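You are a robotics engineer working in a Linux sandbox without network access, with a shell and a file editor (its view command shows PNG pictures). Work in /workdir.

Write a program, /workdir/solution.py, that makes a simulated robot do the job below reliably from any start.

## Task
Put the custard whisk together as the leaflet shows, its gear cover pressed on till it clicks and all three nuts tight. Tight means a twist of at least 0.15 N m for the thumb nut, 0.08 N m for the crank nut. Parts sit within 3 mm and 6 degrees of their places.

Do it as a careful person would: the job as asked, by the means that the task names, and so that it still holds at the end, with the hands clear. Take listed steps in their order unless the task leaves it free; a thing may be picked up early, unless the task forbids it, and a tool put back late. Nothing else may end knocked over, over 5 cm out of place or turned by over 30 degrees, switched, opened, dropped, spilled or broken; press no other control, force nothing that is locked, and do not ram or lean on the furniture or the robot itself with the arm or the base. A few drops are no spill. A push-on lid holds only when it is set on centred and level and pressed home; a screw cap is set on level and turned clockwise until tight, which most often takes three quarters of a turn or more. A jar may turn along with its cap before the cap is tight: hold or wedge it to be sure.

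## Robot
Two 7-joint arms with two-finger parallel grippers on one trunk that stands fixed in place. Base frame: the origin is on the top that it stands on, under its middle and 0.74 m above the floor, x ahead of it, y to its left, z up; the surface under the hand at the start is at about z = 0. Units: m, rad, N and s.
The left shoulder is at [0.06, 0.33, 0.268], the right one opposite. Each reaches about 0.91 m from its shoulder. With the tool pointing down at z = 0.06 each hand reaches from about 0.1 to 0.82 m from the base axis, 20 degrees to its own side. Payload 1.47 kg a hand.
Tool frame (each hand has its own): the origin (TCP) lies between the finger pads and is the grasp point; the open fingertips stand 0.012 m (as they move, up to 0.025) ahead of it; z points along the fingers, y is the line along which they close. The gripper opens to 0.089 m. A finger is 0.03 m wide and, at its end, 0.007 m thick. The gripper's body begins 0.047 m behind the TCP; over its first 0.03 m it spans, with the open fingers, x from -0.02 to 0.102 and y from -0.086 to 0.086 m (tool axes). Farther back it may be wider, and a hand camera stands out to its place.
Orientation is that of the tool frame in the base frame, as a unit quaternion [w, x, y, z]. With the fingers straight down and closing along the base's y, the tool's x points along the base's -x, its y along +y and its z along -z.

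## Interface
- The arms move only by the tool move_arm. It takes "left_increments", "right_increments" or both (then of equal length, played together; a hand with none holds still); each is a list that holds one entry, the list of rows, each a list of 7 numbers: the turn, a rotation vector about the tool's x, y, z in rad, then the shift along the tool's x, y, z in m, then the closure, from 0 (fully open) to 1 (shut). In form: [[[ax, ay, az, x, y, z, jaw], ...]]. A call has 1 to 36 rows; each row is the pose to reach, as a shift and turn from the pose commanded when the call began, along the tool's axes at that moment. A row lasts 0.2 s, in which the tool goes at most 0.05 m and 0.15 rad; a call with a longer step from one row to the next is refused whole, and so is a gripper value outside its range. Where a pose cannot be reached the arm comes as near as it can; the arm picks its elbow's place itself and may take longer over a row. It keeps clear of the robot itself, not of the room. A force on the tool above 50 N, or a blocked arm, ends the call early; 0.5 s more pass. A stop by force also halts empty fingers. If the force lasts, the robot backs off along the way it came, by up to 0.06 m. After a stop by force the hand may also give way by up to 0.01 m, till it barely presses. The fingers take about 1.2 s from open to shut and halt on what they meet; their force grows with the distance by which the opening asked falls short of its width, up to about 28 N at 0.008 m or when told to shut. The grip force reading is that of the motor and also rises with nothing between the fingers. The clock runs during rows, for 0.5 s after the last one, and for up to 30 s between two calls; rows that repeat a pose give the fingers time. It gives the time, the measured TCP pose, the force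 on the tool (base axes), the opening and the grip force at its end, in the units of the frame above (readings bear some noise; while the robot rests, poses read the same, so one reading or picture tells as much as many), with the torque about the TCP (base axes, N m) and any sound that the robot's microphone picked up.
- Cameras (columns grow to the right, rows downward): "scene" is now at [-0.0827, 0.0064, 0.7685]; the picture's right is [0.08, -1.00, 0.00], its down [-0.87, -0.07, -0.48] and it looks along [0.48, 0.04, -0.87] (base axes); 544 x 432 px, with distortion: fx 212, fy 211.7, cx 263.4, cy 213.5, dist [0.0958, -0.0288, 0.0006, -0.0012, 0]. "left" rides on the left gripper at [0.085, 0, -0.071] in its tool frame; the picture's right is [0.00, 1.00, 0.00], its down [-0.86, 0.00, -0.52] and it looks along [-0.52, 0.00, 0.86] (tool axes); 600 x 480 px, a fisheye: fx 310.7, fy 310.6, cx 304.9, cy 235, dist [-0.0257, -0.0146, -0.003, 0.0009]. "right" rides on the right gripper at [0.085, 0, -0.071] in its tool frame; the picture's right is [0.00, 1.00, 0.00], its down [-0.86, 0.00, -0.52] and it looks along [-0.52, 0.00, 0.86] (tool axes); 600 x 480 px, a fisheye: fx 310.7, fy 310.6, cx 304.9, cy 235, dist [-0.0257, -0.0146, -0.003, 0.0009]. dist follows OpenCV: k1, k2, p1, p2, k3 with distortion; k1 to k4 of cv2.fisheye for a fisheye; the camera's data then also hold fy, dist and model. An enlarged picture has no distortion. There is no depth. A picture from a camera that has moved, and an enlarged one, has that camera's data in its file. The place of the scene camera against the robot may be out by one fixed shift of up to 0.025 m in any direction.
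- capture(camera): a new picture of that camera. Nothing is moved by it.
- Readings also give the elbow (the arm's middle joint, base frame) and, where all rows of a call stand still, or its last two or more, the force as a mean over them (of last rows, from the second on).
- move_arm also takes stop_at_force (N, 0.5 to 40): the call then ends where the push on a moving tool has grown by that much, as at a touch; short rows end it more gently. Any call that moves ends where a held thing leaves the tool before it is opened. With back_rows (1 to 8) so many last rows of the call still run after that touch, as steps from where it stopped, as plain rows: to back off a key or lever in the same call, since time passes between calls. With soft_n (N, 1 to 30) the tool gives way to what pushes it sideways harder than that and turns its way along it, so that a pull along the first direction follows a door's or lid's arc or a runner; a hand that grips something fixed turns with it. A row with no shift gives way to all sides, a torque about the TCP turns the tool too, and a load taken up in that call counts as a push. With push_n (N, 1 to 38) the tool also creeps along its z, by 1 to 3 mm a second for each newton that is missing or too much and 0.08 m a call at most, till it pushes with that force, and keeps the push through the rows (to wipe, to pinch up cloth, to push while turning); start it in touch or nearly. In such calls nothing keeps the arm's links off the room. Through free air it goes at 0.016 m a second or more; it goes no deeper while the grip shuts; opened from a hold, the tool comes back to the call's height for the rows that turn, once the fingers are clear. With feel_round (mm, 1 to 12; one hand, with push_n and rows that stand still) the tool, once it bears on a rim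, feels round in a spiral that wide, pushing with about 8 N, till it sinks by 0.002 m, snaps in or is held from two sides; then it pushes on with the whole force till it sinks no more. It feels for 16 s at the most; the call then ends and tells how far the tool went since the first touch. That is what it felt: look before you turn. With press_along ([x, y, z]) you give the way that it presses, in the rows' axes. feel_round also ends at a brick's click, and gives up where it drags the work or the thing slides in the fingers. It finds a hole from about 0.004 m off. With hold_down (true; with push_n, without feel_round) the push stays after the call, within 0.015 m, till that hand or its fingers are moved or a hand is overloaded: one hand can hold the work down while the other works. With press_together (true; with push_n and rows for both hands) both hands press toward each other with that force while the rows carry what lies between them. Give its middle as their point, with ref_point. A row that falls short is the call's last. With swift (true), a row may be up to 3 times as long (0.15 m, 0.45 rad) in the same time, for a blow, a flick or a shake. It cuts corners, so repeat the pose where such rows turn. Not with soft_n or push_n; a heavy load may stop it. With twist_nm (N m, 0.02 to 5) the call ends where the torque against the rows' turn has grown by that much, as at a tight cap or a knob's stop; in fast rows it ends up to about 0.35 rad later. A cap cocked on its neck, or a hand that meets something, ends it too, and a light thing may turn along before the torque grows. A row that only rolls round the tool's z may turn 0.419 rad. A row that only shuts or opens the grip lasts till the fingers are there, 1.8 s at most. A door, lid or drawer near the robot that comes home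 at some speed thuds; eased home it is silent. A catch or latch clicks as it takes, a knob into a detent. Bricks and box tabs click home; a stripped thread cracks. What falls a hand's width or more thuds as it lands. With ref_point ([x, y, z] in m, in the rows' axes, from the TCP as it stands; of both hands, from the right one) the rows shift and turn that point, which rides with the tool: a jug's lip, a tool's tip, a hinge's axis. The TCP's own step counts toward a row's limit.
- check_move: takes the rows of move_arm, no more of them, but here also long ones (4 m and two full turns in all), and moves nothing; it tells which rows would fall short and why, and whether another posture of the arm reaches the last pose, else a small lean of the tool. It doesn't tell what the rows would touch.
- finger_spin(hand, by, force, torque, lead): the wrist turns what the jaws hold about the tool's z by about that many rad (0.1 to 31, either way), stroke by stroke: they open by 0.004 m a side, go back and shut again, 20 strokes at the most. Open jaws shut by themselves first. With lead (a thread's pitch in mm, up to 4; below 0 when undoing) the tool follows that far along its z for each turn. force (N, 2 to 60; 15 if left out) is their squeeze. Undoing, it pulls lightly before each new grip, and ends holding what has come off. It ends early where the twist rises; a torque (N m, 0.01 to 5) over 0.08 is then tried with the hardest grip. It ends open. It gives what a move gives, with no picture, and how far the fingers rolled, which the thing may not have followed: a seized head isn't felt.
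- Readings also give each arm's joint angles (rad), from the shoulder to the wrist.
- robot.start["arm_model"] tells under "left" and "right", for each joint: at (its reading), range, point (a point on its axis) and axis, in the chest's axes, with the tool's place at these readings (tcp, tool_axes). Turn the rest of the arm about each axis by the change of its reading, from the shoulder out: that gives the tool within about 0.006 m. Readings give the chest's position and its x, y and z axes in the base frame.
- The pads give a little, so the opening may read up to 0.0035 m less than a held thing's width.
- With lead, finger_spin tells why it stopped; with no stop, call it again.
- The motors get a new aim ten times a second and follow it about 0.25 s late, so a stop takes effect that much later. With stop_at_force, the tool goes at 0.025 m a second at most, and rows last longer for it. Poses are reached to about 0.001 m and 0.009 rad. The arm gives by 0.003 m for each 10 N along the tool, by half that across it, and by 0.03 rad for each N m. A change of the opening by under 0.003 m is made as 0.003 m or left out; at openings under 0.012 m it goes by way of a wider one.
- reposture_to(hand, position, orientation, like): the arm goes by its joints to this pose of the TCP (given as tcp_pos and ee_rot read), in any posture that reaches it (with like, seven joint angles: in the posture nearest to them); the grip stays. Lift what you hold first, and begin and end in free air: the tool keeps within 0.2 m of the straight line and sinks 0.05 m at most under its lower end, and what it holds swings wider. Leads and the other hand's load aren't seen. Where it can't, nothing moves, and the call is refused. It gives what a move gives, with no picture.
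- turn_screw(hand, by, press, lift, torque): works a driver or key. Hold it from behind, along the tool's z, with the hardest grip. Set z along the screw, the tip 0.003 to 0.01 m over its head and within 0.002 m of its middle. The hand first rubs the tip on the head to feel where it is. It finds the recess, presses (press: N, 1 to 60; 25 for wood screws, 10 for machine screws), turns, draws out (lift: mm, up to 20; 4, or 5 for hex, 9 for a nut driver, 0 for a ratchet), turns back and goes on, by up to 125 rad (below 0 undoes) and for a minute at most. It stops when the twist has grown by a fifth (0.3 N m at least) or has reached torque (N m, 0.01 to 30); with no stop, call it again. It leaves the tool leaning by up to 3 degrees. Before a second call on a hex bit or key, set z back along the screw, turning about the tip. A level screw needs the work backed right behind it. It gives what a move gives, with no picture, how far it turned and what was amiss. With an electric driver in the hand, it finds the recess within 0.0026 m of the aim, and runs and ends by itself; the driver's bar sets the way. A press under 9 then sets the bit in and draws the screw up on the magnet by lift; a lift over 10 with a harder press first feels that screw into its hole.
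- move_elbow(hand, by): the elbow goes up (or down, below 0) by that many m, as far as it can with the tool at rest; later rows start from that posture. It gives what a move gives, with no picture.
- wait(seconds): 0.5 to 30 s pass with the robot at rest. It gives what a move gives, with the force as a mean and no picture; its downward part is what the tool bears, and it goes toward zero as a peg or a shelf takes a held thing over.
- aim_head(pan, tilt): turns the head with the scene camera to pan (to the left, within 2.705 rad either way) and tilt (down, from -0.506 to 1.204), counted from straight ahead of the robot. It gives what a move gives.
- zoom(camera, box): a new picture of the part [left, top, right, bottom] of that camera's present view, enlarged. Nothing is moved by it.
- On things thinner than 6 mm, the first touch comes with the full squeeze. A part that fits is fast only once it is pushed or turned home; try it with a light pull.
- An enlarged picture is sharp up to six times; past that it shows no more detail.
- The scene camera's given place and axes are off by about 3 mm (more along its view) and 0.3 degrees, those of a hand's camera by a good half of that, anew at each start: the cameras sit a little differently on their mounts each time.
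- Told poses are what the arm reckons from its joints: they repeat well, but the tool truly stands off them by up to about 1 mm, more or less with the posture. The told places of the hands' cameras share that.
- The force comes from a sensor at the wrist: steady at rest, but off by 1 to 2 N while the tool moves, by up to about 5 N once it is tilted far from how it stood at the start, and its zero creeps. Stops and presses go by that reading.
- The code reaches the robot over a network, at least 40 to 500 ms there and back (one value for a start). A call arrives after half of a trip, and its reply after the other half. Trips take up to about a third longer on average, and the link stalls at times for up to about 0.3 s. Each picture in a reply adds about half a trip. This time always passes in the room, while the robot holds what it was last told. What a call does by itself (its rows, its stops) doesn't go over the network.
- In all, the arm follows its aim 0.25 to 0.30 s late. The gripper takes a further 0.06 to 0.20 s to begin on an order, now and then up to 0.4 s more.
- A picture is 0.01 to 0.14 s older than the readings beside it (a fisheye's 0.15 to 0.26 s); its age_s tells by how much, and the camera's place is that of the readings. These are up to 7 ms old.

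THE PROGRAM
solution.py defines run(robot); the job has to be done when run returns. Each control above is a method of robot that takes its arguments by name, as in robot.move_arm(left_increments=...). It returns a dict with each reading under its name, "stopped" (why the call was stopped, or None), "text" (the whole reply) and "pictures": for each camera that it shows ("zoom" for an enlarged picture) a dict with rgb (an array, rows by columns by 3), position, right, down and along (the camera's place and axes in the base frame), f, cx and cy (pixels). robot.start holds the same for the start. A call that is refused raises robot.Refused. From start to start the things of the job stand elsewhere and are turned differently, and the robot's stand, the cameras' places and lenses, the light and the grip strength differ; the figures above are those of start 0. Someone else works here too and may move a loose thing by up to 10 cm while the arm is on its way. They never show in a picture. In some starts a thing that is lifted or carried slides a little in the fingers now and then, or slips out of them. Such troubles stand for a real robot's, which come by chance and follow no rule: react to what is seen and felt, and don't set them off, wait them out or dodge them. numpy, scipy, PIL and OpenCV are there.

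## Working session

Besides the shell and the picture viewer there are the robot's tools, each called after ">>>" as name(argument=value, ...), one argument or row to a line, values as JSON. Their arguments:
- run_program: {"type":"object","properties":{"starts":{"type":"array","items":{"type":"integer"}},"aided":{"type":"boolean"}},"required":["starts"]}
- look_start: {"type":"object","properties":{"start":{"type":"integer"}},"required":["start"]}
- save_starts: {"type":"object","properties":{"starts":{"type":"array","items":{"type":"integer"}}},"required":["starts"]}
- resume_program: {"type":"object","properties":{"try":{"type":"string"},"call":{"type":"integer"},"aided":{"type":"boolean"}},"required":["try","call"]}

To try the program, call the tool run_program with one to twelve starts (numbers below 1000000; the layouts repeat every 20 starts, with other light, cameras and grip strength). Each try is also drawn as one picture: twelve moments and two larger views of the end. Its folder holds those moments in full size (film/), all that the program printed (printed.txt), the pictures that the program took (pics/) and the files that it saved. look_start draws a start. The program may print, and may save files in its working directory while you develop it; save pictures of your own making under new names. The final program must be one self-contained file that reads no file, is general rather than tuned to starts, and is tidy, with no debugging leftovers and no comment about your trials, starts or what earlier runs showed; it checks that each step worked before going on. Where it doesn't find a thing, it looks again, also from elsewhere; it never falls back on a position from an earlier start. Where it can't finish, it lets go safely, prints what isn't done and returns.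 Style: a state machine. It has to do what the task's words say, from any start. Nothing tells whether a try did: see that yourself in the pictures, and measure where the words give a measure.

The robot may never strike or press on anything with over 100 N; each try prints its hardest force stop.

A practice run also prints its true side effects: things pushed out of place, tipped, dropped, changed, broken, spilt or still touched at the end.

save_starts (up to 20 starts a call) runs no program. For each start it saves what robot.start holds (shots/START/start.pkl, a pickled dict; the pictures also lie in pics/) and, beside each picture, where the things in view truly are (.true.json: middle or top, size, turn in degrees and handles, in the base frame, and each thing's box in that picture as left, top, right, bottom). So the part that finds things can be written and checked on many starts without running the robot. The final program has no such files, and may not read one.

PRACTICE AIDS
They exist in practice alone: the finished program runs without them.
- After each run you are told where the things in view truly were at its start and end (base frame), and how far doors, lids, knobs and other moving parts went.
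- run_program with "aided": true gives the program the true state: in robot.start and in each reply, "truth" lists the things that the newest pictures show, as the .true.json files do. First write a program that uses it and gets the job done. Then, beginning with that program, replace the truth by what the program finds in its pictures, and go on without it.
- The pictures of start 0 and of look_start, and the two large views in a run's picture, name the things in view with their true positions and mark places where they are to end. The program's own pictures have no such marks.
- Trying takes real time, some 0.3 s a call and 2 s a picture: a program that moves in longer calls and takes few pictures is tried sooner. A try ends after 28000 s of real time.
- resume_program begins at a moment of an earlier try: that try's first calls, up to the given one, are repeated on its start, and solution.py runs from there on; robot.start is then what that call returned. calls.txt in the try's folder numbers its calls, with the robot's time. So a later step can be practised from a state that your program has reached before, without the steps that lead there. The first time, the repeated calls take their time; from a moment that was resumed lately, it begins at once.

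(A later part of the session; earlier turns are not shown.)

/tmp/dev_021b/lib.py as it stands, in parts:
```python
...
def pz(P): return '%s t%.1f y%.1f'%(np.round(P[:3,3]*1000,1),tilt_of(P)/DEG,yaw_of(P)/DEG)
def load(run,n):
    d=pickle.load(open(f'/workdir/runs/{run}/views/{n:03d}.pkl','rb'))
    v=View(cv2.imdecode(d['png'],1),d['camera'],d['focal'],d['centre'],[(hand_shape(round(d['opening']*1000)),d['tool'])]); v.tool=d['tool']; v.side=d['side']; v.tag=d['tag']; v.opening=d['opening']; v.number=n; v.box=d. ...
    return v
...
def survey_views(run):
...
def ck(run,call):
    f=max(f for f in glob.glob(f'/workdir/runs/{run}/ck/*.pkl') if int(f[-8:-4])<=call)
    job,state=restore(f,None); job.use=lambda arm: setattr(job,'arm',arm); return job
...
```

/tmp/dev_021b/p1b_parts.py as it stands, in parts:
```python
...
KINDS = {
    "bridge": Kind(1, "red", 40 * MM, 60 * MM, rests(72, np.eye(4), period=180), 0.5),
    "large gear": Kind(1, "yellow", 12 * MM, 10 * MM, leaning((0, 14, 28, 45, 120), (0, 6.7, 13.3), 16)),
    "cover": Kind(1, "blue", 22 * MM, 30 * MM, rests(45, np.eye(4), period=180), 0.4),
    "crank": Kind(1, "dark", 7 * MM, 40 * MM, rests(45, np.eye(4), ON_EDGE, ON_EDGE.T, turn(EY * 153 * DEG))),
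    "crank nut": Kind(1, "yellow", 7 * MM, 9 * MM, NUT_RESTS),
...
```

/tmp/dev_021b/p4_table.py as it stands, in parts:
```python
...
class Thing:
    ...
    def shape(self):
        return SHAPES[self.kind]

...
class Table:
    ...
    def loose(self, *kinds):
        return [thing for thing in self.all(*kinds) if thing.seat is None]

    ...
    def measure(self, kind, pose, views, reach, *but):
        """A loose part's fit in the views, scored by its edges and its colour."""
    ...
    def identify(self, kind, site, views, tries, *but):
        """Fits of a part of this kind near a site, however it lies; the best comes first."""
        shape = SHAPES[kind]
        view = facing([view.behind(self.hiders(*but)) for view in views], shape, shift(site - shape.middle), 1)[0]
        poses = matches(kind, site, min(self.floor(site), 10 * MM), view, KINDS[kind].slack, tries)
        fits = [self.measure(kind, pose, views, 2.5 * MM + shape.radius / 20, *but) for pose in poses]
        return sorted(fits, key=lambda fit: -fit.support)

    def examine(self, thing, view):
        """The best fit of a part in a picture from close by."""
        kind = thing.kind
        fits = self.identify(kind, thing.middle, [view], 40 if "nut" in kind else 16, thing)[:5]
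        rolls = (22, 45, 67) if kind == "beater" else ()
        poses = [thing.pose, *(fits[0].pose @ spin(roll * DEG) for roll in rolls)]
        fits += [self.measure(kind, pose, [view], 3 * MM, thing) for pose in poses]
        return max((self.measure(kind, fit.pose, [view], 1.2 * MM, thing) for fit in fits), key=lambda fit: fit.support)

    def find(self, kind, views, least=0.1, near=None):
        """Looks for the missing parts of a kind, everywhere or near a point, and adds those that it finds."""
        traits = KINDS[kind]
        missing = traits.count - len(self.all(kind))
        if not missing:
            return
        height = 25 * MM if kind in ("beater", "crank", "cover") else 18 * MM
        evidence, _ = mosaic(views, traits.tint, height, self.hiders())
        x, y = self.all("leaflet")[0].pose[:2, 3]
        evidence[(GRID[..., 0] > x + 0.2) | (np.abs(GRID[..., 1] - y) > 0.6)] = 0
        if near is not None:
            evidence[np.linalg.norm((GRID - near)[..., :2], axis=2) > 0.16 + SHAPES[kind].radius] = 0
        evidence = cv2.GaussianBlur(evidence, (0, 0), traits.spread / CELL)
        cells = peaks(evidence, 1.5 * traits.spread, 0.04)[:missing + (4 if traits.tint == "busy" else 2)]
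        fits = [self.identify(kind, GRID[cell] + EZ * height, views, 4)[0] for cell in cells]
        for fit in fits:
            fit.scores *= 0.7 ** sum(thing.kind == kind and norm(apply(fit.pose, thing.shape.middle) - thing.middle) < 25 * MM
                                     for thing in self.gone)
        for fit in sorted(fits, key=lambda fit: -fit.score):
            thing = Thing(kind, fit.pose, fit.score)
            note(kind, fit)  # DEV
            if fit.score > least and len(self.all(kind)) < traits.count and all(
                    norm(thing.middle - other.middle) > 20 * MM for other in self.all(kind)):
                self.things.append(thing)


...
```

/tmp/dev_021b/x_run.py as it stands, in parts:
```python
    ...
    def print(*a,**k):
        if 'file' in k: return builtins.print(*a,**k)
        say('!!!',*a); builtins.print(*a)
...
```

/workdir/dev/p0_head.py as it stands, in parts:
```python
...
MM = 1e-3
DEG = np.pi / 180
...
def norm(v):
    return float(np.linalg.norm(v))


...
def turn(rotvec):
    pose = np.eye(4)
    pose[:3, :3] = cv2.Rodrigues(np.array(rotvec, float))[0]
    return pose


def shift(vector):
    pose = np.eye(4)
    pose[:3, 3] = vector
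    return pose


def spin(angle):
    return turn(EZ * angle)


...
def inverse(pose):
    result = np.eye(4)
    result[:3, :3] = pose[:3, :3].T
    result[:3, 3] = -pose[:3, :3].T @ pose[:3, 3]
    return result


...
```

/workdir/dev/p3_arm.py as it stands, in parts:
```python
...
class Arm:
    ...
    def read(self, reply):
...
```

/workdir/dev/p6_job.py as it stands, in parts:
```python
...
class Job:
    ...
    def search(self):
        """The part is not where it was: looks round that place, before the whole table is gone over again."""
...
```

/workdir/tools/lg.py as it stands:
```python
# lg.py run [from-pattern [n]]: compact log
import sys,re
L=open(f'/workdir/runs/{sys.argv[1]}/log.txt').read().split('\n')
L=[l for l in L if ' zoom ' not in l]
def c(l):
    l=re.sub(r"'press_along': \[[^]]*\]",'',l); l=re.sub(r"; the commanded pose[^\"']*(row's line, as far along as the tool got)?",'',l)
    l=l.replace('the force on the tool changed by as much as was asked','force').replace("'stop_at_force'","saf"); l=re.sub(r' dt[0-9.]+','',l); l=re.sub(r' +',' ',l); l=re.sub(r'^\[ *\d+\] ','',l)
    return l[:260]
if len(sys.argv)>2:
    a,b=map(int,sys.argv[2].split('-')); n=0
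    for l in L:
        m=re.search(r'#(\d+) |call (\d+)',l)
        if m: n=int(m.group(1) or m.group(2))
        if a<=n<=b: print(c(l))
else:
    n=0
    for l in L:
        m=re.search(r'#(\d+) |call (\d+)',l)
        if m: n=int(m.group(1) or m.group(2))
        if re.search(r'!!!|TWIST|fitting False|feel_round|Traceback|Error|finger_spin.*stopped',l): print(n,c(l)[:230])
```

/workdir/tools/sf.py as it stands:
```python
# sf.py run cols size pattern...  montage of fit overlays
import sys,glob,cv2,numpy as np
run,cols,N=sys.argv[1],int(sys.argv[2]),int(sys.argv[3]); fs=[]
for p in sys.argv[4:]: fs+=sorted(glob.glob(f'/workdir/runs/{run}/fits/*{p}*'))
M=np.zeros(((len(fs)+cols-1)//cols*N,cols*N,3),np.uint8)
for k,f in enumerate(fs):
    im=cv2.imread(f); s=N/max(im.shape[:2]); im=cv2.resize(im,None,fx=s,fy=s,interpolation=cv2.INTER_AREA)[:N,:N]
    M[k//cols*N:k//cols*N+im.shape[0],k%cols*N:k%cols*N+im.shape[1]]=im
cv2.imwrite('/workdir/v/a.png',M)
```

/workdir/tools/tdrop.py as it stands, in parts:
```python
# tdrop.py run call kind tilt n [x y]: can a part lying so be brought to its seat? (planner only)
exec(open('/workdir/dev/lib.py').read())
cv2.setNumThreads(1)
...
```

View /workdir/v/a.png

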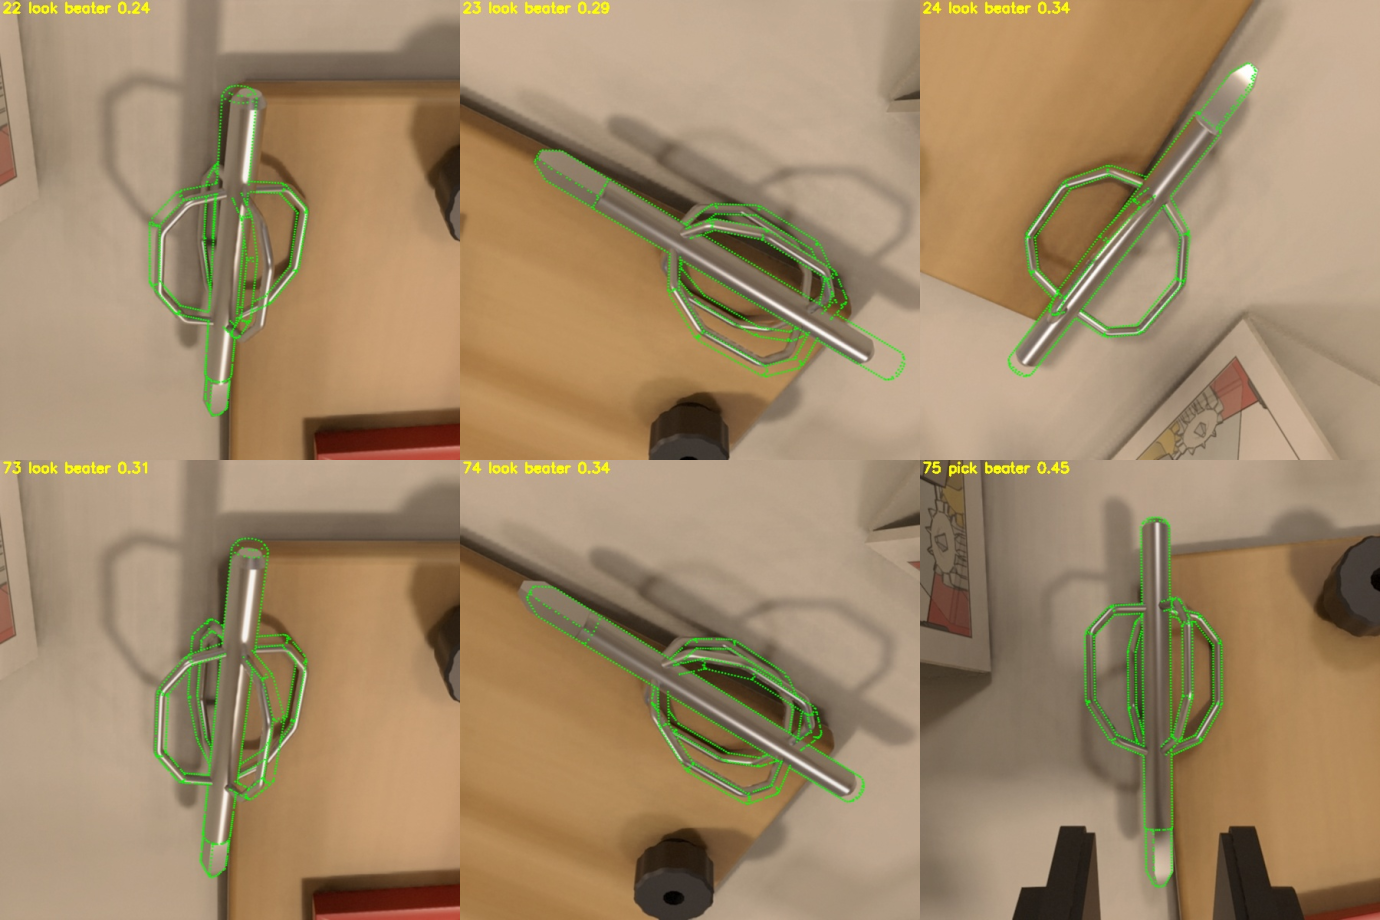

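```bash
cd /workdir; python3 - <<'E'
def sub(f,a,b,n=1):
    s=open(f).read(); assert s.count(a)==n,(f,a,s.count(a)); open(f,'w').write(s.replace(a,b))
sub('dev/p4_table.py','''        rolls = (22, 45, 67) if kind == "beater" else ()
        poses = [thing.pose, *(fits[0].pose @ spin(roll * DEG) for roll in rolls)]
        fits += [self.measure(kind, pose, [view], 3 * MM, thing) for pose in poses]
        return max((self.measure(kind, fit.pose, [view], 1.2 * MM, thing) for fit in fits), key=lambda fit: fit.support)
''','''        fits.append(self.measure(kind, thing.pose, [view], 3 * MM, thing))
        best = max((self.measure(kind, fit.pose, [view], 1.2 * MM, thing) for fit in fits), key=lambda fit: fit.support)
        middle, chance = shift(thing.shape.middle), np.random.default_rng(0)
        for tries in range(80):
            if best.score > KINDS[kind].sure + (0.12 if tries < 40 else 0.06) or best.score < 0.15:
                break
            jolt = shift(chance.normal(0, 2 * MM, 3)) @ turn(chance.normal(0, (5 * DEG, 5 * DEG, 25 * DEG)))
            fit = self.measure(kind, best.pose @ middle @ jolt @ inverse(middle), [view], 3 * MM, thing)
            best = max(best, self.measure(kind, fit.pose, [view], 1.2 * MM, thing), key=lambda fit: fit.support)
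        return best
''')
E
cat > /tmp/tl.py <<'E'
exec(open('/workdir/dev/lib.py').read())
import re
cv2.setNumThreads(1)
lim=float(sys.argv[1])
for run in sys.argv[2:]:
    L=open(f'runs/{run}/log.txt').read().split('\n'); W={v.side:v.white for v in survey_views(run)}
    for l in L:
        m=re.search(r'== (\w+) .*call (\d+)',l)
        if m: call=int(m.group(2)); first=True
        m=re.search(r'zoom (\d+)',l)
        if m: pic=int(m.group(1))
        m=re.search(r'   look ([a-z ]+) \[([0-9.]+)\s*\] (.*)',l)
        if m and float(m.group(2))<lim:
            job=ck(run,call); kind=m.group(1); xyz=np.array([float(x) for x in re.findall(r'-?[0-9.]+',m.group(3))[:3]])*MM
            th=min(job.table.loose(kind) or [None],key=lambda t:norm(t.middle-xyz) if t else 0)
            if th is None: continue
            v=load(run,pic); v.white=W[v.side]; t=time.time(); f=job.table.examine(th,v)
            print(run[-2:],pic,kind,m.group(2),re.sub(' +',' ',m.group(3)),'-> %.2f'%f.score,re.sub(' +',' ',pz(f.pose)),'%.0fs'%(time.time()-t),flush=True)
E
OMP_NUM_THREADS=1 python3 /tmp/tl.py 0.45 021_start73
```

```text
73 22 beater 0.24 [386. 187.8 14.9] t89.7 y116.9 -> 0.23 [385.1 197. 0. ] t29.1 y77.4 21s
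73 23 beater 0.29 [394.3 187.9 37.4] t100.6 y-161.2 -> 0.43 [382.9 185.3 19.3] t90.4 y104.0 16s
73 24 beater 0.34 [382.5 185.3 24.6] t104.0 y-171.5 -> 0.38 [385.2 183.6 18.7] t93.4 y108.5 19s
73 26 beater 0.11 [329.8 94.1 -0.4] t38.6 y27.2 -> 0.11 [329.8 94.1 -0.4] t38.6 y27.2 4s
73 39 beater 0.23 [242.8 436.9 44. ] t99.2 y-43.7 -> 0.23 [242.8 436.9 44.1] t99.2 y-43.7 17s
73 40 beater 0.2 [266. 341.5 53.5] t110.8 y128.1 -> 0.28 [169.5 418.5 16.3] t87.7 y-50.7 16s
73 41 beater 0.19 [241.5 365.6 55.2] t117.8 y127.9 -> 0.18 [241.2 450.6 25.6] t103.3 y-41.3 15s
73 43 beater 0.25 [250.9 325.7 41.7] t92.1 y86.5 -> 0.27 [250.2 324.1 40.7] t90.1 y69.2 13s
73 44 beater 0.18 [260.8 404.2 57. ] t116.6 y-117.7 -> 0.22 [223.5 325.3 10.2] t61.5 y65.0 15s
73 57 beater 0.28 [ 514.8 -600.1 22.7] t86.6 y38.4 -> 0.29 [ 512.4 -601. 16.2] t80.1 y39.1 12s
73 58 beater 0.13 [ 562.8 -610. 7.5] t48.2 y-146.5 -> 0.07 [ 635.9 -606.1 2.6] t63.1 y-135.2 2s
73 60 beater 0.09 [ 571.6 -395.8 44.7] t121.2 y58.0 -> 0.09 [ 571.6 -395.8 44.7] t121.2 y58.0 2s
73 73 beater 0.31 [384. 182.6 24.2] t91.6 y100.2 -> 0.45 [384. 185.1 21.7] t91.5 y107.1 2s
73 74 beater 0.34 [383.8 183.9 21.8] t91.0 y102.1 -> 0.51 [384.8 186.3 22.8] t92.4 y107.9 4s
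73 88 thumb nut 0.42 [325. 208.5 11.5] t0.6 y176.6 -> 0.42 [325. 208.6 11.4] t0.6 y-161.3 7s
73 96 thumb nut 0.38 [319.7 250.6 11.6] t0.8 y71.3 -> 0.39 [319.8 250.7 11.8] t0.8 y108.4 6s
73 129 crank nut 0.38 [ 305.3 -421.9 0.7] t1.1 y-5.7 -> 0.39 [ 305.3 -422. 0.6] t1.0 y15.8 6s
```

```bash
cd /workdir; python3 - <<'E'
s=open('dev/p4_table.py').read(); a=s.index('    def examine('); b=s.index('    def find(self')
s=s[:a]+'''    def examine(self, thing, view):
        """The best fit of a part in a picture from close by; middling fits are jolted, lest they be stuck."""
        def refined(pose):
            return self.measure(kind, self.measure(kind, pose, [view], 3 * MM, thing).pose, [view], 1.2 * MM, thing)

        kind, middle, chance = thing.kind, shift(thing.shape.middle), np.random.default_rng(0)
        found = self.identify(kind, thing.middle, [view], 40 if "nut" in kind else 16, thing)[:5]
        fits = [refined(thing.pose), max((refined(fit.pose) for fit in found), key=lambda fit: fit.support)]
        for k in (0, 1) * (30 if kind == "beater" else 6):
            if not 0.6 * KINDS[kind].sure < max(fit.score for fit in fits) < KINDS[kind].sure + 0.1:
                break
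            jolt = shift(chance.normal(0, 2 * MM, 3)) @ turn(chance.normal(0, (5 * DEG, 5 * DEG, 25 * DEG)))
            fits[k] = max(fits[k], refined(fits[k].pose @ middle @ jolt @ inverse(middle)), key=lambda fit: fit.score)
        return max(fits, key=lambda fit: fit.support)

'''+s[b:]
open('dev/p4_table.py','w').write(s)
E
export OMP_NUM_THREADS=1; (python3 /tmp/tl.py 0.45 021_start73 021_start74 021_start44 > /tmp/a.txt & python3 /tmp/tl.py 0.45 021_start59 021_start56 021_start58 021_start49 020_start5[0-5] > /tmp/b.txt; wait); cat /tmp/a.txt /tmp/b.txt
```

```text
73 22 beater 0.24 [386. 187.8 14.9] t89.7 y116.9 -> 0.45 [383.9 185.5 21.4] t91.4 y107.1 4s
73 23 beater 0.29 [394.3 187.9 37.4] t100.6 y-161.2 -> 0.43 [381.9 184.4 18.1] t90.3 y-167.2 13s
73 24 beater 0.34 [382.5 185.3 24.6] t104.0 y-171.5 -> 0.38 [383.3 185.8 18.3] t92.7 y111.8 13s
73 26 beater 0.11 [329.8 94.1 -0.4] t38.6 y27.2 -> 0.11 [329.5 95.2 0.6] t38.9 y28.3 3s
73 39 beater 0.23 [242.8 436.9 44. ] t99.2 y-43.7 -> 0.26 [250.9 432.8 42.2] t90.7 y-82.8 13s
73 40 beater 0.2 [266. 341.5 53.5] t110.8 y128.1 -> 0.28 [170.3 415. 16.7] t88.1 y-109.4 13s
73 41 beater 0.19 [241.5 365.6 55.2] t117.8 y127.9 -> 0.11 [240.7 383.5 -3.4] t56.6 y123.6 3s
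73 43 beater 0.25 [250.9 325.7 41.7] t92.1 y86.5 -> 0.27 [250.7 424.1 41.8] t91.7 y-70.0 13s
73 44 beater 0.18 [260.8 404.2 57. ] t116.6 y-117.7 -> 0.17 [223.3 322.4 9.9] t64.8 y67.3 3s
73 57 beater 0.28 [ 514.8 -600.1 22.7] t86.6 y38.4 -> 0.27 [ 511.3 -600.7 17.7] t83.8 y37.0 12s
73 58 beater 0.13 [ 562.8 -610. 7.5] t48.2 y-146.5 -> 0.11 [ 512.9 -600.2 8.6] t51.4 y-45.1 3s
73 60 beater 0.09 [ 571.6 -395.8 44.7] t121.2 y58.0 -> 0.10 [ 571.4 -395.6 44.8] t121.4 y51.7 3s
73 73 beater 0.31 [384. 182.6 24.2] t91.6 y100.2 -> 0.45 [384. 185.1 21.7] t91.5 y107.1 4s
73 74 beater 0.34 [383.8 183.9 21.8] t91.0 y102.1 -> 0.51 [384.8 186.3 22.8] t92.4 y107.9 12s
73 88 thumb nut 0.42 [325. 208.5 11.5] t0.6 y176.6 -> 0.42 [325. 208.5 11.5] t0.6 y-171.8 6s
73 96 thumb nut 0.38 [319.7 250.6 11.6] t0.8 y71.3 -> 0.39 [319.8 250.7 11.8] t0.8 y108.5 5s
73 129 crank nut 0.38 [ 305.3 -421.9 0.7] t1.1 y-5.7 -> 0.39 [ 305.3 -421.9 0.6] t1.1 y-118.4 5s
74 21 beater 0.44 [429.8 395.4 28. ] t92.0 y-105.5 -> 0.44 [429.8 395.4 28. ] t92.0 y-105.5 3s
74 32 thumb nut 0.38 [284.9 405.8 12.4] t0.8 y9.6 -> 0.38 [285. 405.8 12.4] t0.8 y67.4 5s
74 33 thumb nut 0.32 [468.7 351.1 12.7] t0.8 y125.5 -> 0.32 [468.6 351.1 12.6] t0.8 y169.8 5s
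74 34 thumb nut 0.42 [469.9 353.4 12.6] t0.9 y-123.2 -> 0.42 [469.9 353.5 12.6] t0.8 y-168.7 5s
74 39 thumb nut 0.38 [285.1 408.1 12.2] t0.9 y4.2 -> 0.38 [285.1 408.1 12.2] t0.9 y4.2 5s
74 77 crank nut 0.35 [ 435.9 -268.5 9.4] t0.3 y-3.1 -> 0.33 [ 435.9 -268.6 9.3] t0.3 y161.6 5s
44 17 beater 0.43 [221. 169. 1.3] t0.6 y107.9 -> 0.43 [221. 169. 1.3] t0.6 y107.9 3s
44 22 beater 0.32 [393.7 399.3 28.9] t91.8 y-151.9 -> 0.32 [393.7 399.3 28.9] t91.8 y-151.9 12s
44 23 beater 0.43 [391.4 400.9 23.4] t87.3 y-143.9 -> 0.44 [392.6 397.8 27.8] t90.9 y-151.6 10s
44 41 thumb nut 0.42 [453.1 314.4 13.2] t1.3 y-117.7 -> 0.43 [453.1 314.4 13.1] t1.2 y-1.3 5s
44 53 thumb nut 0.44 [421.8 356. 25.5] t90.4 y-1.7 -> 0.44 [421.8 356. 25.5] t90.4 y-1.7 4s
44 56 thumb nut 0.32 [413.9 342.7 25.9] t89.1 y35.7 -> 0.33 [413.8 342.6 25.8] t89.2 y47.1 5s
44 60 thumb nut 0.32 [422.4 346.1 14. ] t1.2 y97.6 -> 0.32 [422.4 346.1 14. ] t1.3 y-171.8 5s
44 61 thumb nut 0.4 [423.1 342.6 14. ] t1.5 y-1.3 -> 0.40 [423. 342.6 14. ] t1.5 y-1.0 5s
44 74 small gear 0.43 [ 535.6 -176.8 1.5] t0.1 y77.0 -> 0.43 [ 535.7 -176.8 1.4] t0.1 y-102.9 5s
44 98 crank nut 0.36 [198.9 5. 0.2] t0.9 y1.9 -> 0.36 [198.9 5. 0.1] t1.0 y1.2 5s
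59 20 beater 0.44 [150.3 43.9 19.2] t92.8 y72.0 -> 0.45 [149.9 45. 17.6] t91.5 y0.4 3s
59 27 beater 0.39 [261.8 343.7 43.5] t113.3 y155.0 -> 0.40 [261.8 343.7 43.4] t113.3 y155.0 13s
59 31 beater 0.37 [55. 49. 18.8] t96.1 y-17.0 -> 0.39 [56.3 47.9 17.7] t89.6 y-19.1 13s
56 25 beater 0.43 [138.1 80.3 17.8] t91.8 y30.0 -> 0.43 [138.1 80.3 17.8] t91.8 y30.0 12s
56 36 thumb nut 0.41 [330.9 186. 11.7] t1.1 y-79.2 -> 0.41 [330.9 186. 11.8] t1.1 y-79.6 5s
56 41 thumb nut 0.42 [262.7 423.5 2.3] t1.4 y120.0 -> 0.42 [262.7 423.5 2.4] t1.3 y-4.2 5s
56 45 thumb nut 0.39 [421.2 466.9 2. ] t1.3 y-63.4 -> 0.39 [421.2 466.8 2. ] t1.2 y179.2 5s
56 71 cover 0.27 [202.9 -52. 14.8] t7.1 y36.3 -> 0.54 [203.7 -66. -0.1] t0.1 y32.8 3s
56 83 crank nut 0.39 [ 359.3 -458.1 0.1] t0.7 y-116.1 -> 0.39 [ 359.3 -458. 0.2] t0.8 y-116.0 5s
58 21 beater 0.44 [275.5 498.6 28.4] t91.6 y-101.0 -> 0.44 [275.5 498.6 28.4] t91.6 y-100.9 3s
58 31 thumb nut 0.42 [266.4 340.9 12.4] t0.9 y77.5 -> 0.42 [266.4 340.9 12.4] t0.9 y77.6 5s
58 34 thumb nut 0.39 [420.9 271.7 11.9] t1.0 y66.6 -> 0.39 [421. 271.7 11.9] t1.0 y69.5 5s
58 39 thumb nut 0.29 [302.9 234.4 12.6] t0.7 y178.2 -> 0.27 [302.9 234.3 12.6] t0.9 y9.4 6s
58 40 thumb nut 0.37 [303.6 236.7 12. ] t0.7 y134.1 -> 0.37 [303.7 236.7 12.1] t0.7 y-3.0 5s
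58 71 crank nut 0.36 [ 516.7 -231.9 0.5] t1.2 y53.5 -> 0.35 [ 516.7 -231.9 0.6] t1.0 y19.6 5s
49 16 beater 0.44 [312.7 370.6 10.8] t0.3 y-0.1 -> 0.44 [312.7 370.6 10.8] t0.3 y-0.1 3s
49 21 beater 0.44 [464.1 298.7 27.3] t90.7 y-100.3 -> 0.44 [464.2 298.7 27.3] t90.7 y-100.4 3s
49 23 beater 0.22 [432.1 322.8 11.8] t86.4 y-102.3 -> 0.22 [431.8 323.2 11.4] t86.7 y-102.9 13s
49 24 beater 0.39 [424.4 337.2 27.7] t92.1 y-104.7 -> 0.00 [531.7 234.6 21.8] t74.7 y173.6 3s
49 36 thumb nut 0.37 [266.8 104.2 0.9] t0.7 y57.9 -> 0.38 [266.7 104.3 1. ] t0.7 y71.6 5s
49 43 thumb nut 0.35 [403. 211.6 9.3] t50.9 y-81.1 -> 0.36 [403. 211.6 9.3] t50.9 y-47.0 6s
49 46 thumb nut 0.41 [238.7 187.3 2.4] t1.2 y3.8 -> 0.42 [238.6 187.4 2.4] t0.9 y37.0 6s
49 81 crank nut 0.36 [ 514.9 -300.2 11.7] t90.5 y-74.8 -> 0.37 [ 514.9 -300.3 11.7] t90.4 y14.4 5s
49 84 crank nut 0.37 [ 514.5 -301.7 11. ] t90.6 y-58.2 -> 0.37 [ 514.6 -301.7 11.1] t90.7 y-24.5 5s
49 87 crank nut 0.37 [ 515.1 -300.3 11.1] t90.5 y-63.9 -> 0.37 [ 515. -300. 10.8] t90.3 y-67.9 5s
49 90 crank nut 0.37 [ 514.9 -300.4 11.1] t90.2 y-55.2 -> 0.37 [ 515. -300.4 11.2] t90.2 y-12.4 5s
49 93 crank nut 0.36 [ 519. -312.5 0.2] t0.9 y91.4 -> 0.37 [ 519.2 -312.5 0.2] t0.3 y-79.4 5sTraceback (most recent call last):
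  File "/tmp/tl.py", line 6, in <module>
    L=open(f'runs/{run}/log.txt').read().split('\n'); W={v.side:v.white for v in survey_views(run)}
      ~~~~^^^^^^^^^^^^^^^^^^^^^^^
FileNotFoundError: [Errno 2] No such file or directory: 'runs/020_start5[0-5]/log.txt'
```

```bash
cd /workdir; f(){ OMP_NUM_THREADS=1 python3 tools/lg.py $1 $2 | grep -v -E "^whisk|grip change" | sed -e 's/ M \[[^]]*\]//' | cut -c1-${3:-230}; }; f 021_start74 164-184 330; echo; f 021_start44 163-180 330;
```

```text
#164 L 8 {saf: 13} [389.8 183.9 128.8] F [0.6 0.1 0.5] op24.3 q7 -0.65 ["stopped in row 7 (left hand): force's line, as far along as the tool got"]
height 6.9 lateral [ 0.23 -0.05]
== screw thumb nut call 164
#165 L 1 [389.9 183.9 128.8] F [ 1.3 -0.1 -0.4] op33.6 q7 -0.65 
#166 L 3 {saf: 8} [387.6 176.9 128.7] F [ 1.2 0. -0.4] op33.6 q7 -0.63 
#167 L finger_spin {'by': 31.0, 'lead': 1.0, 'torque': 0.255} [386.6 178. 127.6] F [ 1.1 -0.2 -0.4] op37.6 q7 -3.05 ['fingers rolled: 17.977', 'strokes: 7']
height 6.1 
#168 L finger_spin {'by': 31.0, 'lead': 1.0, 'torque': 0.255} [383.7 179.3 126.2] F [ 0.9 -0.5 -0.3] op37.6 q7 -3.07 ['fingers rolled: 15.533', 'strokes: 6']
height 4.7 
#169 L finger_spin {'by': 31.0, 'lead': 1.0, 'torque': 0.255} [383.5 179.5 126.3] F [ 1.2 -0.6 -0.3] op37.6 q7 -0.53 ['fingers rolled: 4.067', 'strokes: 4', 'stopped: the twist at the wrist rose to the torque asked for']
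height 4.8 the twist at the wrist rose to the torque asked for
#170 L finger_spin {'by': -6.283185307179586, 'lead': -1.0} [383.7 179.7 127.3] F [ 1. -0.6 -0.4] op37.6 q7 2.46 ['fingers rolled: -6.283', 'strokes: 4']
== release thumb nut call 170
#171 L 1 [383.7 179.7 127.3] F [ 0.9 -0.7 -0.5] op33.6 q7 2.46 
#172 L 7 [384.1 178.9 187.5] F [ 1.2 -0.7 -0.3] op33.3 q7 2.45 
== check thumb nut call 172
seated thumb nut [0.32] [384.3 179.6 92.5] t0.7 y76.3
#175 L 20 [376.9 175. 189.9] F [ 1.2 -0.5 -0.7] op88.8 q7 0.20 
#176 L 19 [370.3 171. 192.4] F [ 1. -0.6 -0.7] op88.8 q7 -1.73 
seated thumb nut [0.34] [383.5 179.7 93.5] t0.8 y76.3
sits [-0.1 0.1 1.3] t1.1 y0.2
!!! thumb nut: it is not home
== screw thumb nut call 177
#178 L 1 [370.3 171. 192.3] F [ 0.9 -0.5 -0.7] op33.9 q7 -1.73 
#180 L 3 {saf: 10} [383.6 180. 150.7] F [ 1.2 -0.5 -0.5] op33.9 q7 -1.96 
#181 L 7 {saf: 8} [383.8 179.7 121.1] F [ 1.1 -0.5 -0.6] op33.9 q7 -1.99 
#182 L finger_spin {'by': 20.084400825104705, 'lead': 1.0, 'torque': 0.22499999999999998} [383. 181.1 120.3] F [ 1.4 -0.6 -0.5] op37.1 q7 -0.94 ['fingers rolled: 6.178', 'strokes: 4', 'stopped: the twist at the wrist rose to the torque asked 
height -0.6 the twist at the wrist rose to the torque asked for
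== release thumb nut call 182
#183 L 1 [383. 181.1 120.2] F [ 1.4 -0.5 -0.4] op34.4 q7 -0.94 
#184 L 7 [383.5 180.5 180.3] F [ 1.4 -0.6 -0.5] op34.4 q7 -0.92 
== check thumb nut call 184
seated thumb nut [0.4] [382.9 179.1 94.6] t0.7 y30.8
sits [-0.3 -0.7 2. ] t1.0 y0.5

== insert thumb nut call 163
#164 L 4 {saf: 8} [391.7 18.6 139.4] F [0.1 0.1 0. ] op24.8 q7 -0.25 
#165 L 10 {saf: 7} [391.1 16.8 130.3] F [-0.6 0.2 1.1] op24.5 q7 -0.24 ["stopped in row 8 (left hand): force's line, as far along as the tool got"]
height 7.4 lateral [-0.76 -1.22]
== screw thumb nut call 165
#166 L 1 [391.9 18.1 130.2] F [-0.1 0.2 0.1] op33.5 q7 -0.24 
#167 L 2 {saf: 8} [392.6 19.6 128.7] F [0. 0.1 0. ] op33.5 q7 -0.24 
#168 L 2 [391.1 19.1 129.1] F [0. 0.2 0. ] op33.5 q7 -0.24 
#169 L finger_spin {'by': 31.0, 'lead': 1.0, 'torque': 0.255} [392.9 17. 123.8] F [0.1 0.3 0. ] op37.2 q7 -2.79 ['fingers rolled: 18.326', 'strokes: 7']
height 1.8 
#170 L finger_spin {'by': 29.935896021470946, 'lead': 1.0, 'torque': 0.255} [395.2 16.1 119.3] F [-0.1 0.1 0. ] op37.2 q7 -2.79 ['fingers rolled: 15.708', 'strokes: 6']
height -2.7 
== release thumb nut call 170
#171 L 1 [395.2 16.1 119.3] F [-0.1 0.1 0.2] op34.1 q7 -2.79 
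#172 L 7 [395.8 16.9 179.4] F [-0.1 0.2 0. ] op34.1 q7 -2.83 
== check thumb nut call 172
seated thumb nut [0.39] [394.4 18.9 95.8] t1.2 y87.0
sits [ 1.3 -0.1 2.9] t1.5 y-0.1
!!! thumb nut: it is not home
== screw thumb nut call 173
#174 L 1 [395.6 16.8 179.1] F [-0.3 0.2 -0.1] op34.1 q7 -2.83 
#176 L 2 {saf: 10} [393.9 17.1 151.7] F [-0.3 0.4 0.1] op34.1 q7 -2.81 
#177 L 7 {saf: 8} [394.1 17.5 124. ] F [-0.2 0.3 0.1] op34.1 q7 -2.79 
#178 L finger_spin {'by': 31.0, 'lead': 1.0, 'torque': 0.22499999999999998} [394.1 15.8 123.4] F [-0.2 0.3 0.3] op37.2 q7 0.20 ['fingers rolled: 3.595', 'strokes: 4', 'stopped: the twist at the wrist rose to the torque asked for']
height 1.7 the twist at the wrist rose to the torque asked for
== release thumb nut call 178
#179 L 1 [394.1 15.7 123.3] F [0. 0.3 0.3] op33.2 q7 0.20 
#180 L 7 [393.1 15.9 183.8] F [-0.1 -0.1 0. ] op33.2 q7 0.09 
== check thumb nut call 180
seated thumb nut [0.3] [393.4 15.1 93.9] t1.4 y-65.3
sits [0.4 0.1 0.5] t1.2 y-0.5
```

```bash
cd /workdir; f(){ OMP_NUM_THREADS=1 python3 tools/lg.py $1 $2 | grep -v -E "^whisk|grip change" | sed -e 's/ M \[[^]]*\]//' | cut -c1-${3:-230}; }; f 021_start67 68-77 170; echo; OMP_NUM_THREADS=1 python3 tools/lg.py 021_start49 | cut -c1-130 | grep -v finger_spin; echo;  f 021_start74 99-113 150 | grep -v '^#'; f 021_start74 135-150 150 | grep -v '^#'
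```

```text
#68 L 4 {saf: 10} [355.8 44.1 123.1] F [ 0.4 -1.2 0.3] op8.2 q7 2.80 
held beater [0.4] [359.1 53.6 39.1] t1.0 y70.3
off by 4.20 mm 2.26 deg [ 0.78 1.07 -3.99]
#72 L 2 {saf: 10} [356.7 44.7 119.7] F [ 0.2 -0.9 0.8] op8.2 q7 2.80 
held beater [0.38] [359.4 53.6 37.5] t1.0 y71.7
off by 2.60 mm 1.18 deg [ 0.13 0.89 -2.43]
== insert beater call 74
#75 L 3 {saf: 8} [357.1 43.6 119.2] F [ 0.1 -1.1 1.4] op8.2 q7 2.81 ["stopped in row 3 (left hand): force's line, as far along as the tool got"]
!!! beater: the left arm did not get where it was sent (stopped in row 3 (left hand): force's line, as far along as the tool got)
== recover beater call 75
#76 wait {'seconds': 1} []
#77 L 7 {saf: 20} [356.4 44.3 159. ] F [ 0.1 -0.9 0.2] op8.2 q7 2.75 
== put_down beater call 77

54 !!! beater: the beater does not lie as it did
134 #134 R 3 {'push_n': 10, 'feel_round': 2.5, } [384.7 -41.8 125.3] F [0.2 0.4 0.5] M [-0.05 0.03 0. ] op24.4 q7 2.19 ['the right
150 plan right fitting False cost 0.30 open 43 pitch 50 [404.3 202.7 35.4] t179.1 y-81.8
320 plan right fitting False cost 0.51 open 41 pitch -70 [ 508.7 -299.7 30.8] t159.5 y176.3
340 plan right fitting False cost 0.13 open 41 pitch -70 [ 523.6 -315.4 30.9] t159.5 y119.9
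360 plan right fitting False cost 0.13 open 41 pitch -70 [ 523.2 -316.9 30.2] t159.4 y119.8
380 plan right fitting False cost 0.13 open 41 pitch -70 [ 523.8 -315.4 30.3] t159.5 y119.8
400 plan right fitting False cost 0.13 open 41 pitch -70 [ 523.6 -315.4 30.4] t159.8 y120.1
446 !!! The whisk is together.

== choose bridge call 99
== look thumb nut call 99
look thumb nut [0.38] [284.9 405.8 12.4] t0.8 y9.6
== plan thumb nut call 102
!!! thumb nut: the thumb nut cannot be taken as it lies
== recover thumb nut call 102
== choose thumb nut call 104
== look thumb nut call 104
look thumb nut [0.32] [468.7 351.1 12.7] t0.8 y125.5
look thumb nut [0.42] [469.9 353.4 12.6] t0.9 y-123.2
== plan thumb nut call 110
plan left fitting True cost 0.38 open 43 pitch -0 [469.7 353.4 41.3] t180.0 y161.4
== approach thumb nut call 110
pick thumb nut [0.39 0.41] [469.6 353.3 12.6] t0.9 y-122.2
moved 0.4 mm 0.0 deg
== take thumb nut call 113
look thumb nut [0.38] [285.1 408.1 12.2] t0.9 y4.2
== plan thumb nut call 138
!!! thumb nut: the thumb nut cannot be taken as it lies
== recover thumb nut call 138
== choose thumb nut call 140
== look thumb nut call 140
look thumb nut [0.45] [283. 408.9 11.5] t0.5 y113.4
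== plan thumb nut call 143
plan left fitting True cost 1.39 open 43 pitch -0 [276. 409.2 40.2] t180.0 y-176.7
== approach thumb nut call 143
pick thumb nut [0.33 0.16] [284.9 406.6 12.4] t1.4 y118.3
!!! thumb nut: the grasp does not suit it after all
== plan thumb nut call 147
plan left fitting True cost 1.57 open 43 pitch -0 [277.8 406.8 41.1] t180.0 y-179.2
== approach thumb nut call 147
pick thumb nut [0.32 0.37] [284.6 407.6 12. ] t0.5 y120.0
moved 1.0 mm 0.0 deg
== take thumb nut call 150
```

```bash
cd /workdir; f(){ OMP_NUM_THREADS=1 python3 tools/lg.py $1 $2 | grep -v -E "^whisk" | sed -e 's/ M \[[^]]*\]//' | cut -c1-${3:-230}; }; f 021_start49 340-360 150;  f 021_start49 406-418 150 | grep -E "held|grip|saf: 5"; python3 tools/sf.py 021_start49 4 340 084_ 085_ 086_ 087_ 088_ 089_ 092_ 093_
```

```text
== plan crank nut call 340
plan right fitting False cost 0.13 open 41 pitch -70 [ 523.6 -315.4 30.9] t159.5 y119.9
== approach crank nut call 340
#342 R 3 {saf: 10} [ 531. -327.4 68. ] F [-0.6 0.1 -0.2] op40.5 q7 0.47 
pick crank nut [0.37 0.35] [ 515.5 -301. 12.4] t90.5 y-76.3
moved 0.7 mm 0.3 deg
== take crank nut call 343
#344 R 5 {saf: 8} [ 528.2 -321.9 51.4] F [-0.3 0. 0.2] op40.5 q7 0.43 
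#345 R 9 {saf: 6} [ 524.5 -316. 30.5] F [-0.6 -0.1 -0.2] op40.5 q7 0.41 
#346 R 1 [ 524.5 -316. 30.7] F [-0.6 0. 0.2] op22.4 q7 0.41 
#347 R 7 [ 524.3 -315. 75.6] F [-0.5 0.3 -0.7] op22.4 q7 0.49 
== put_down crank nut call 347
#349 R 20 [ 520.2 -321.5 152. ] F [-1. 0.4 -0.5] op22.4 q7 -1.90 
#350 R 8 [ 519.4 -324.5 66.5] F [-1. 0.4 -0.8] op22.4 q7 -2.63 
held crank nut [0.42] [ 519.2 -311.4 45.7] t16.9 y73.1
grip change 1 [ 0.6 -0.09 -0.24] [-0.07 -0.67 0.51]
#353 R 20 [ 521.9 -317.8 154.9] F [-0.6 0.2 -0.4] op22.4 q7 0.04 
#354 R 9 [ 522.4 -315.5 37.5] F [-0.3 0.4 -1. ] op22.0 q7 0.44 
#355 R 11 {saf: 5} [ 523.3 -315.8 32.7] F [-0.5 0.4 0.5] op22.0 q7 0.44 ["stopped in row 9 (right hand): force's line, as far along as the tool got"]
#356 R 1 [ 523.3 -315.8 32.7] F [-0.2 0.3 -0.1] op31.2 q7 0.44 
#357 R 7 [ 533.3 -333.2 89.1] F [-0.4 0.1 -0.3] op31.2 q7 0.50 
== choose crank nut call 357
== look crank nut call 357
#359 R 3 [ 527.1 -322.3 104.3] F [ 0. -0.3 0. ] op88.4 q7 0.66 
look crank nut [0.37] [ 514.5 -301.7 11. ] t90.6 y-58.2
== plan crank nut call 360
plan right fitting False cost 0.13 open 41 pitch -70 [ 523.2 -316.9 30.2] t159.4 y119.8
== approach crank nut call 360
held crank nut [0.43] [ 520.5 -311.3 46.2] t14.6 y94.2
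grip change 1 [-0.1 0.01 -0.37] [-0.01 1.5 0.04]
#414 R 11 {saf: 5} [ 520. -323.4 27.7] F [-1. 0.3 0.3] op22.0 q7 -2.68 ["stopped in row 11 (right hand): force's line, as far along as the tool got"]
```

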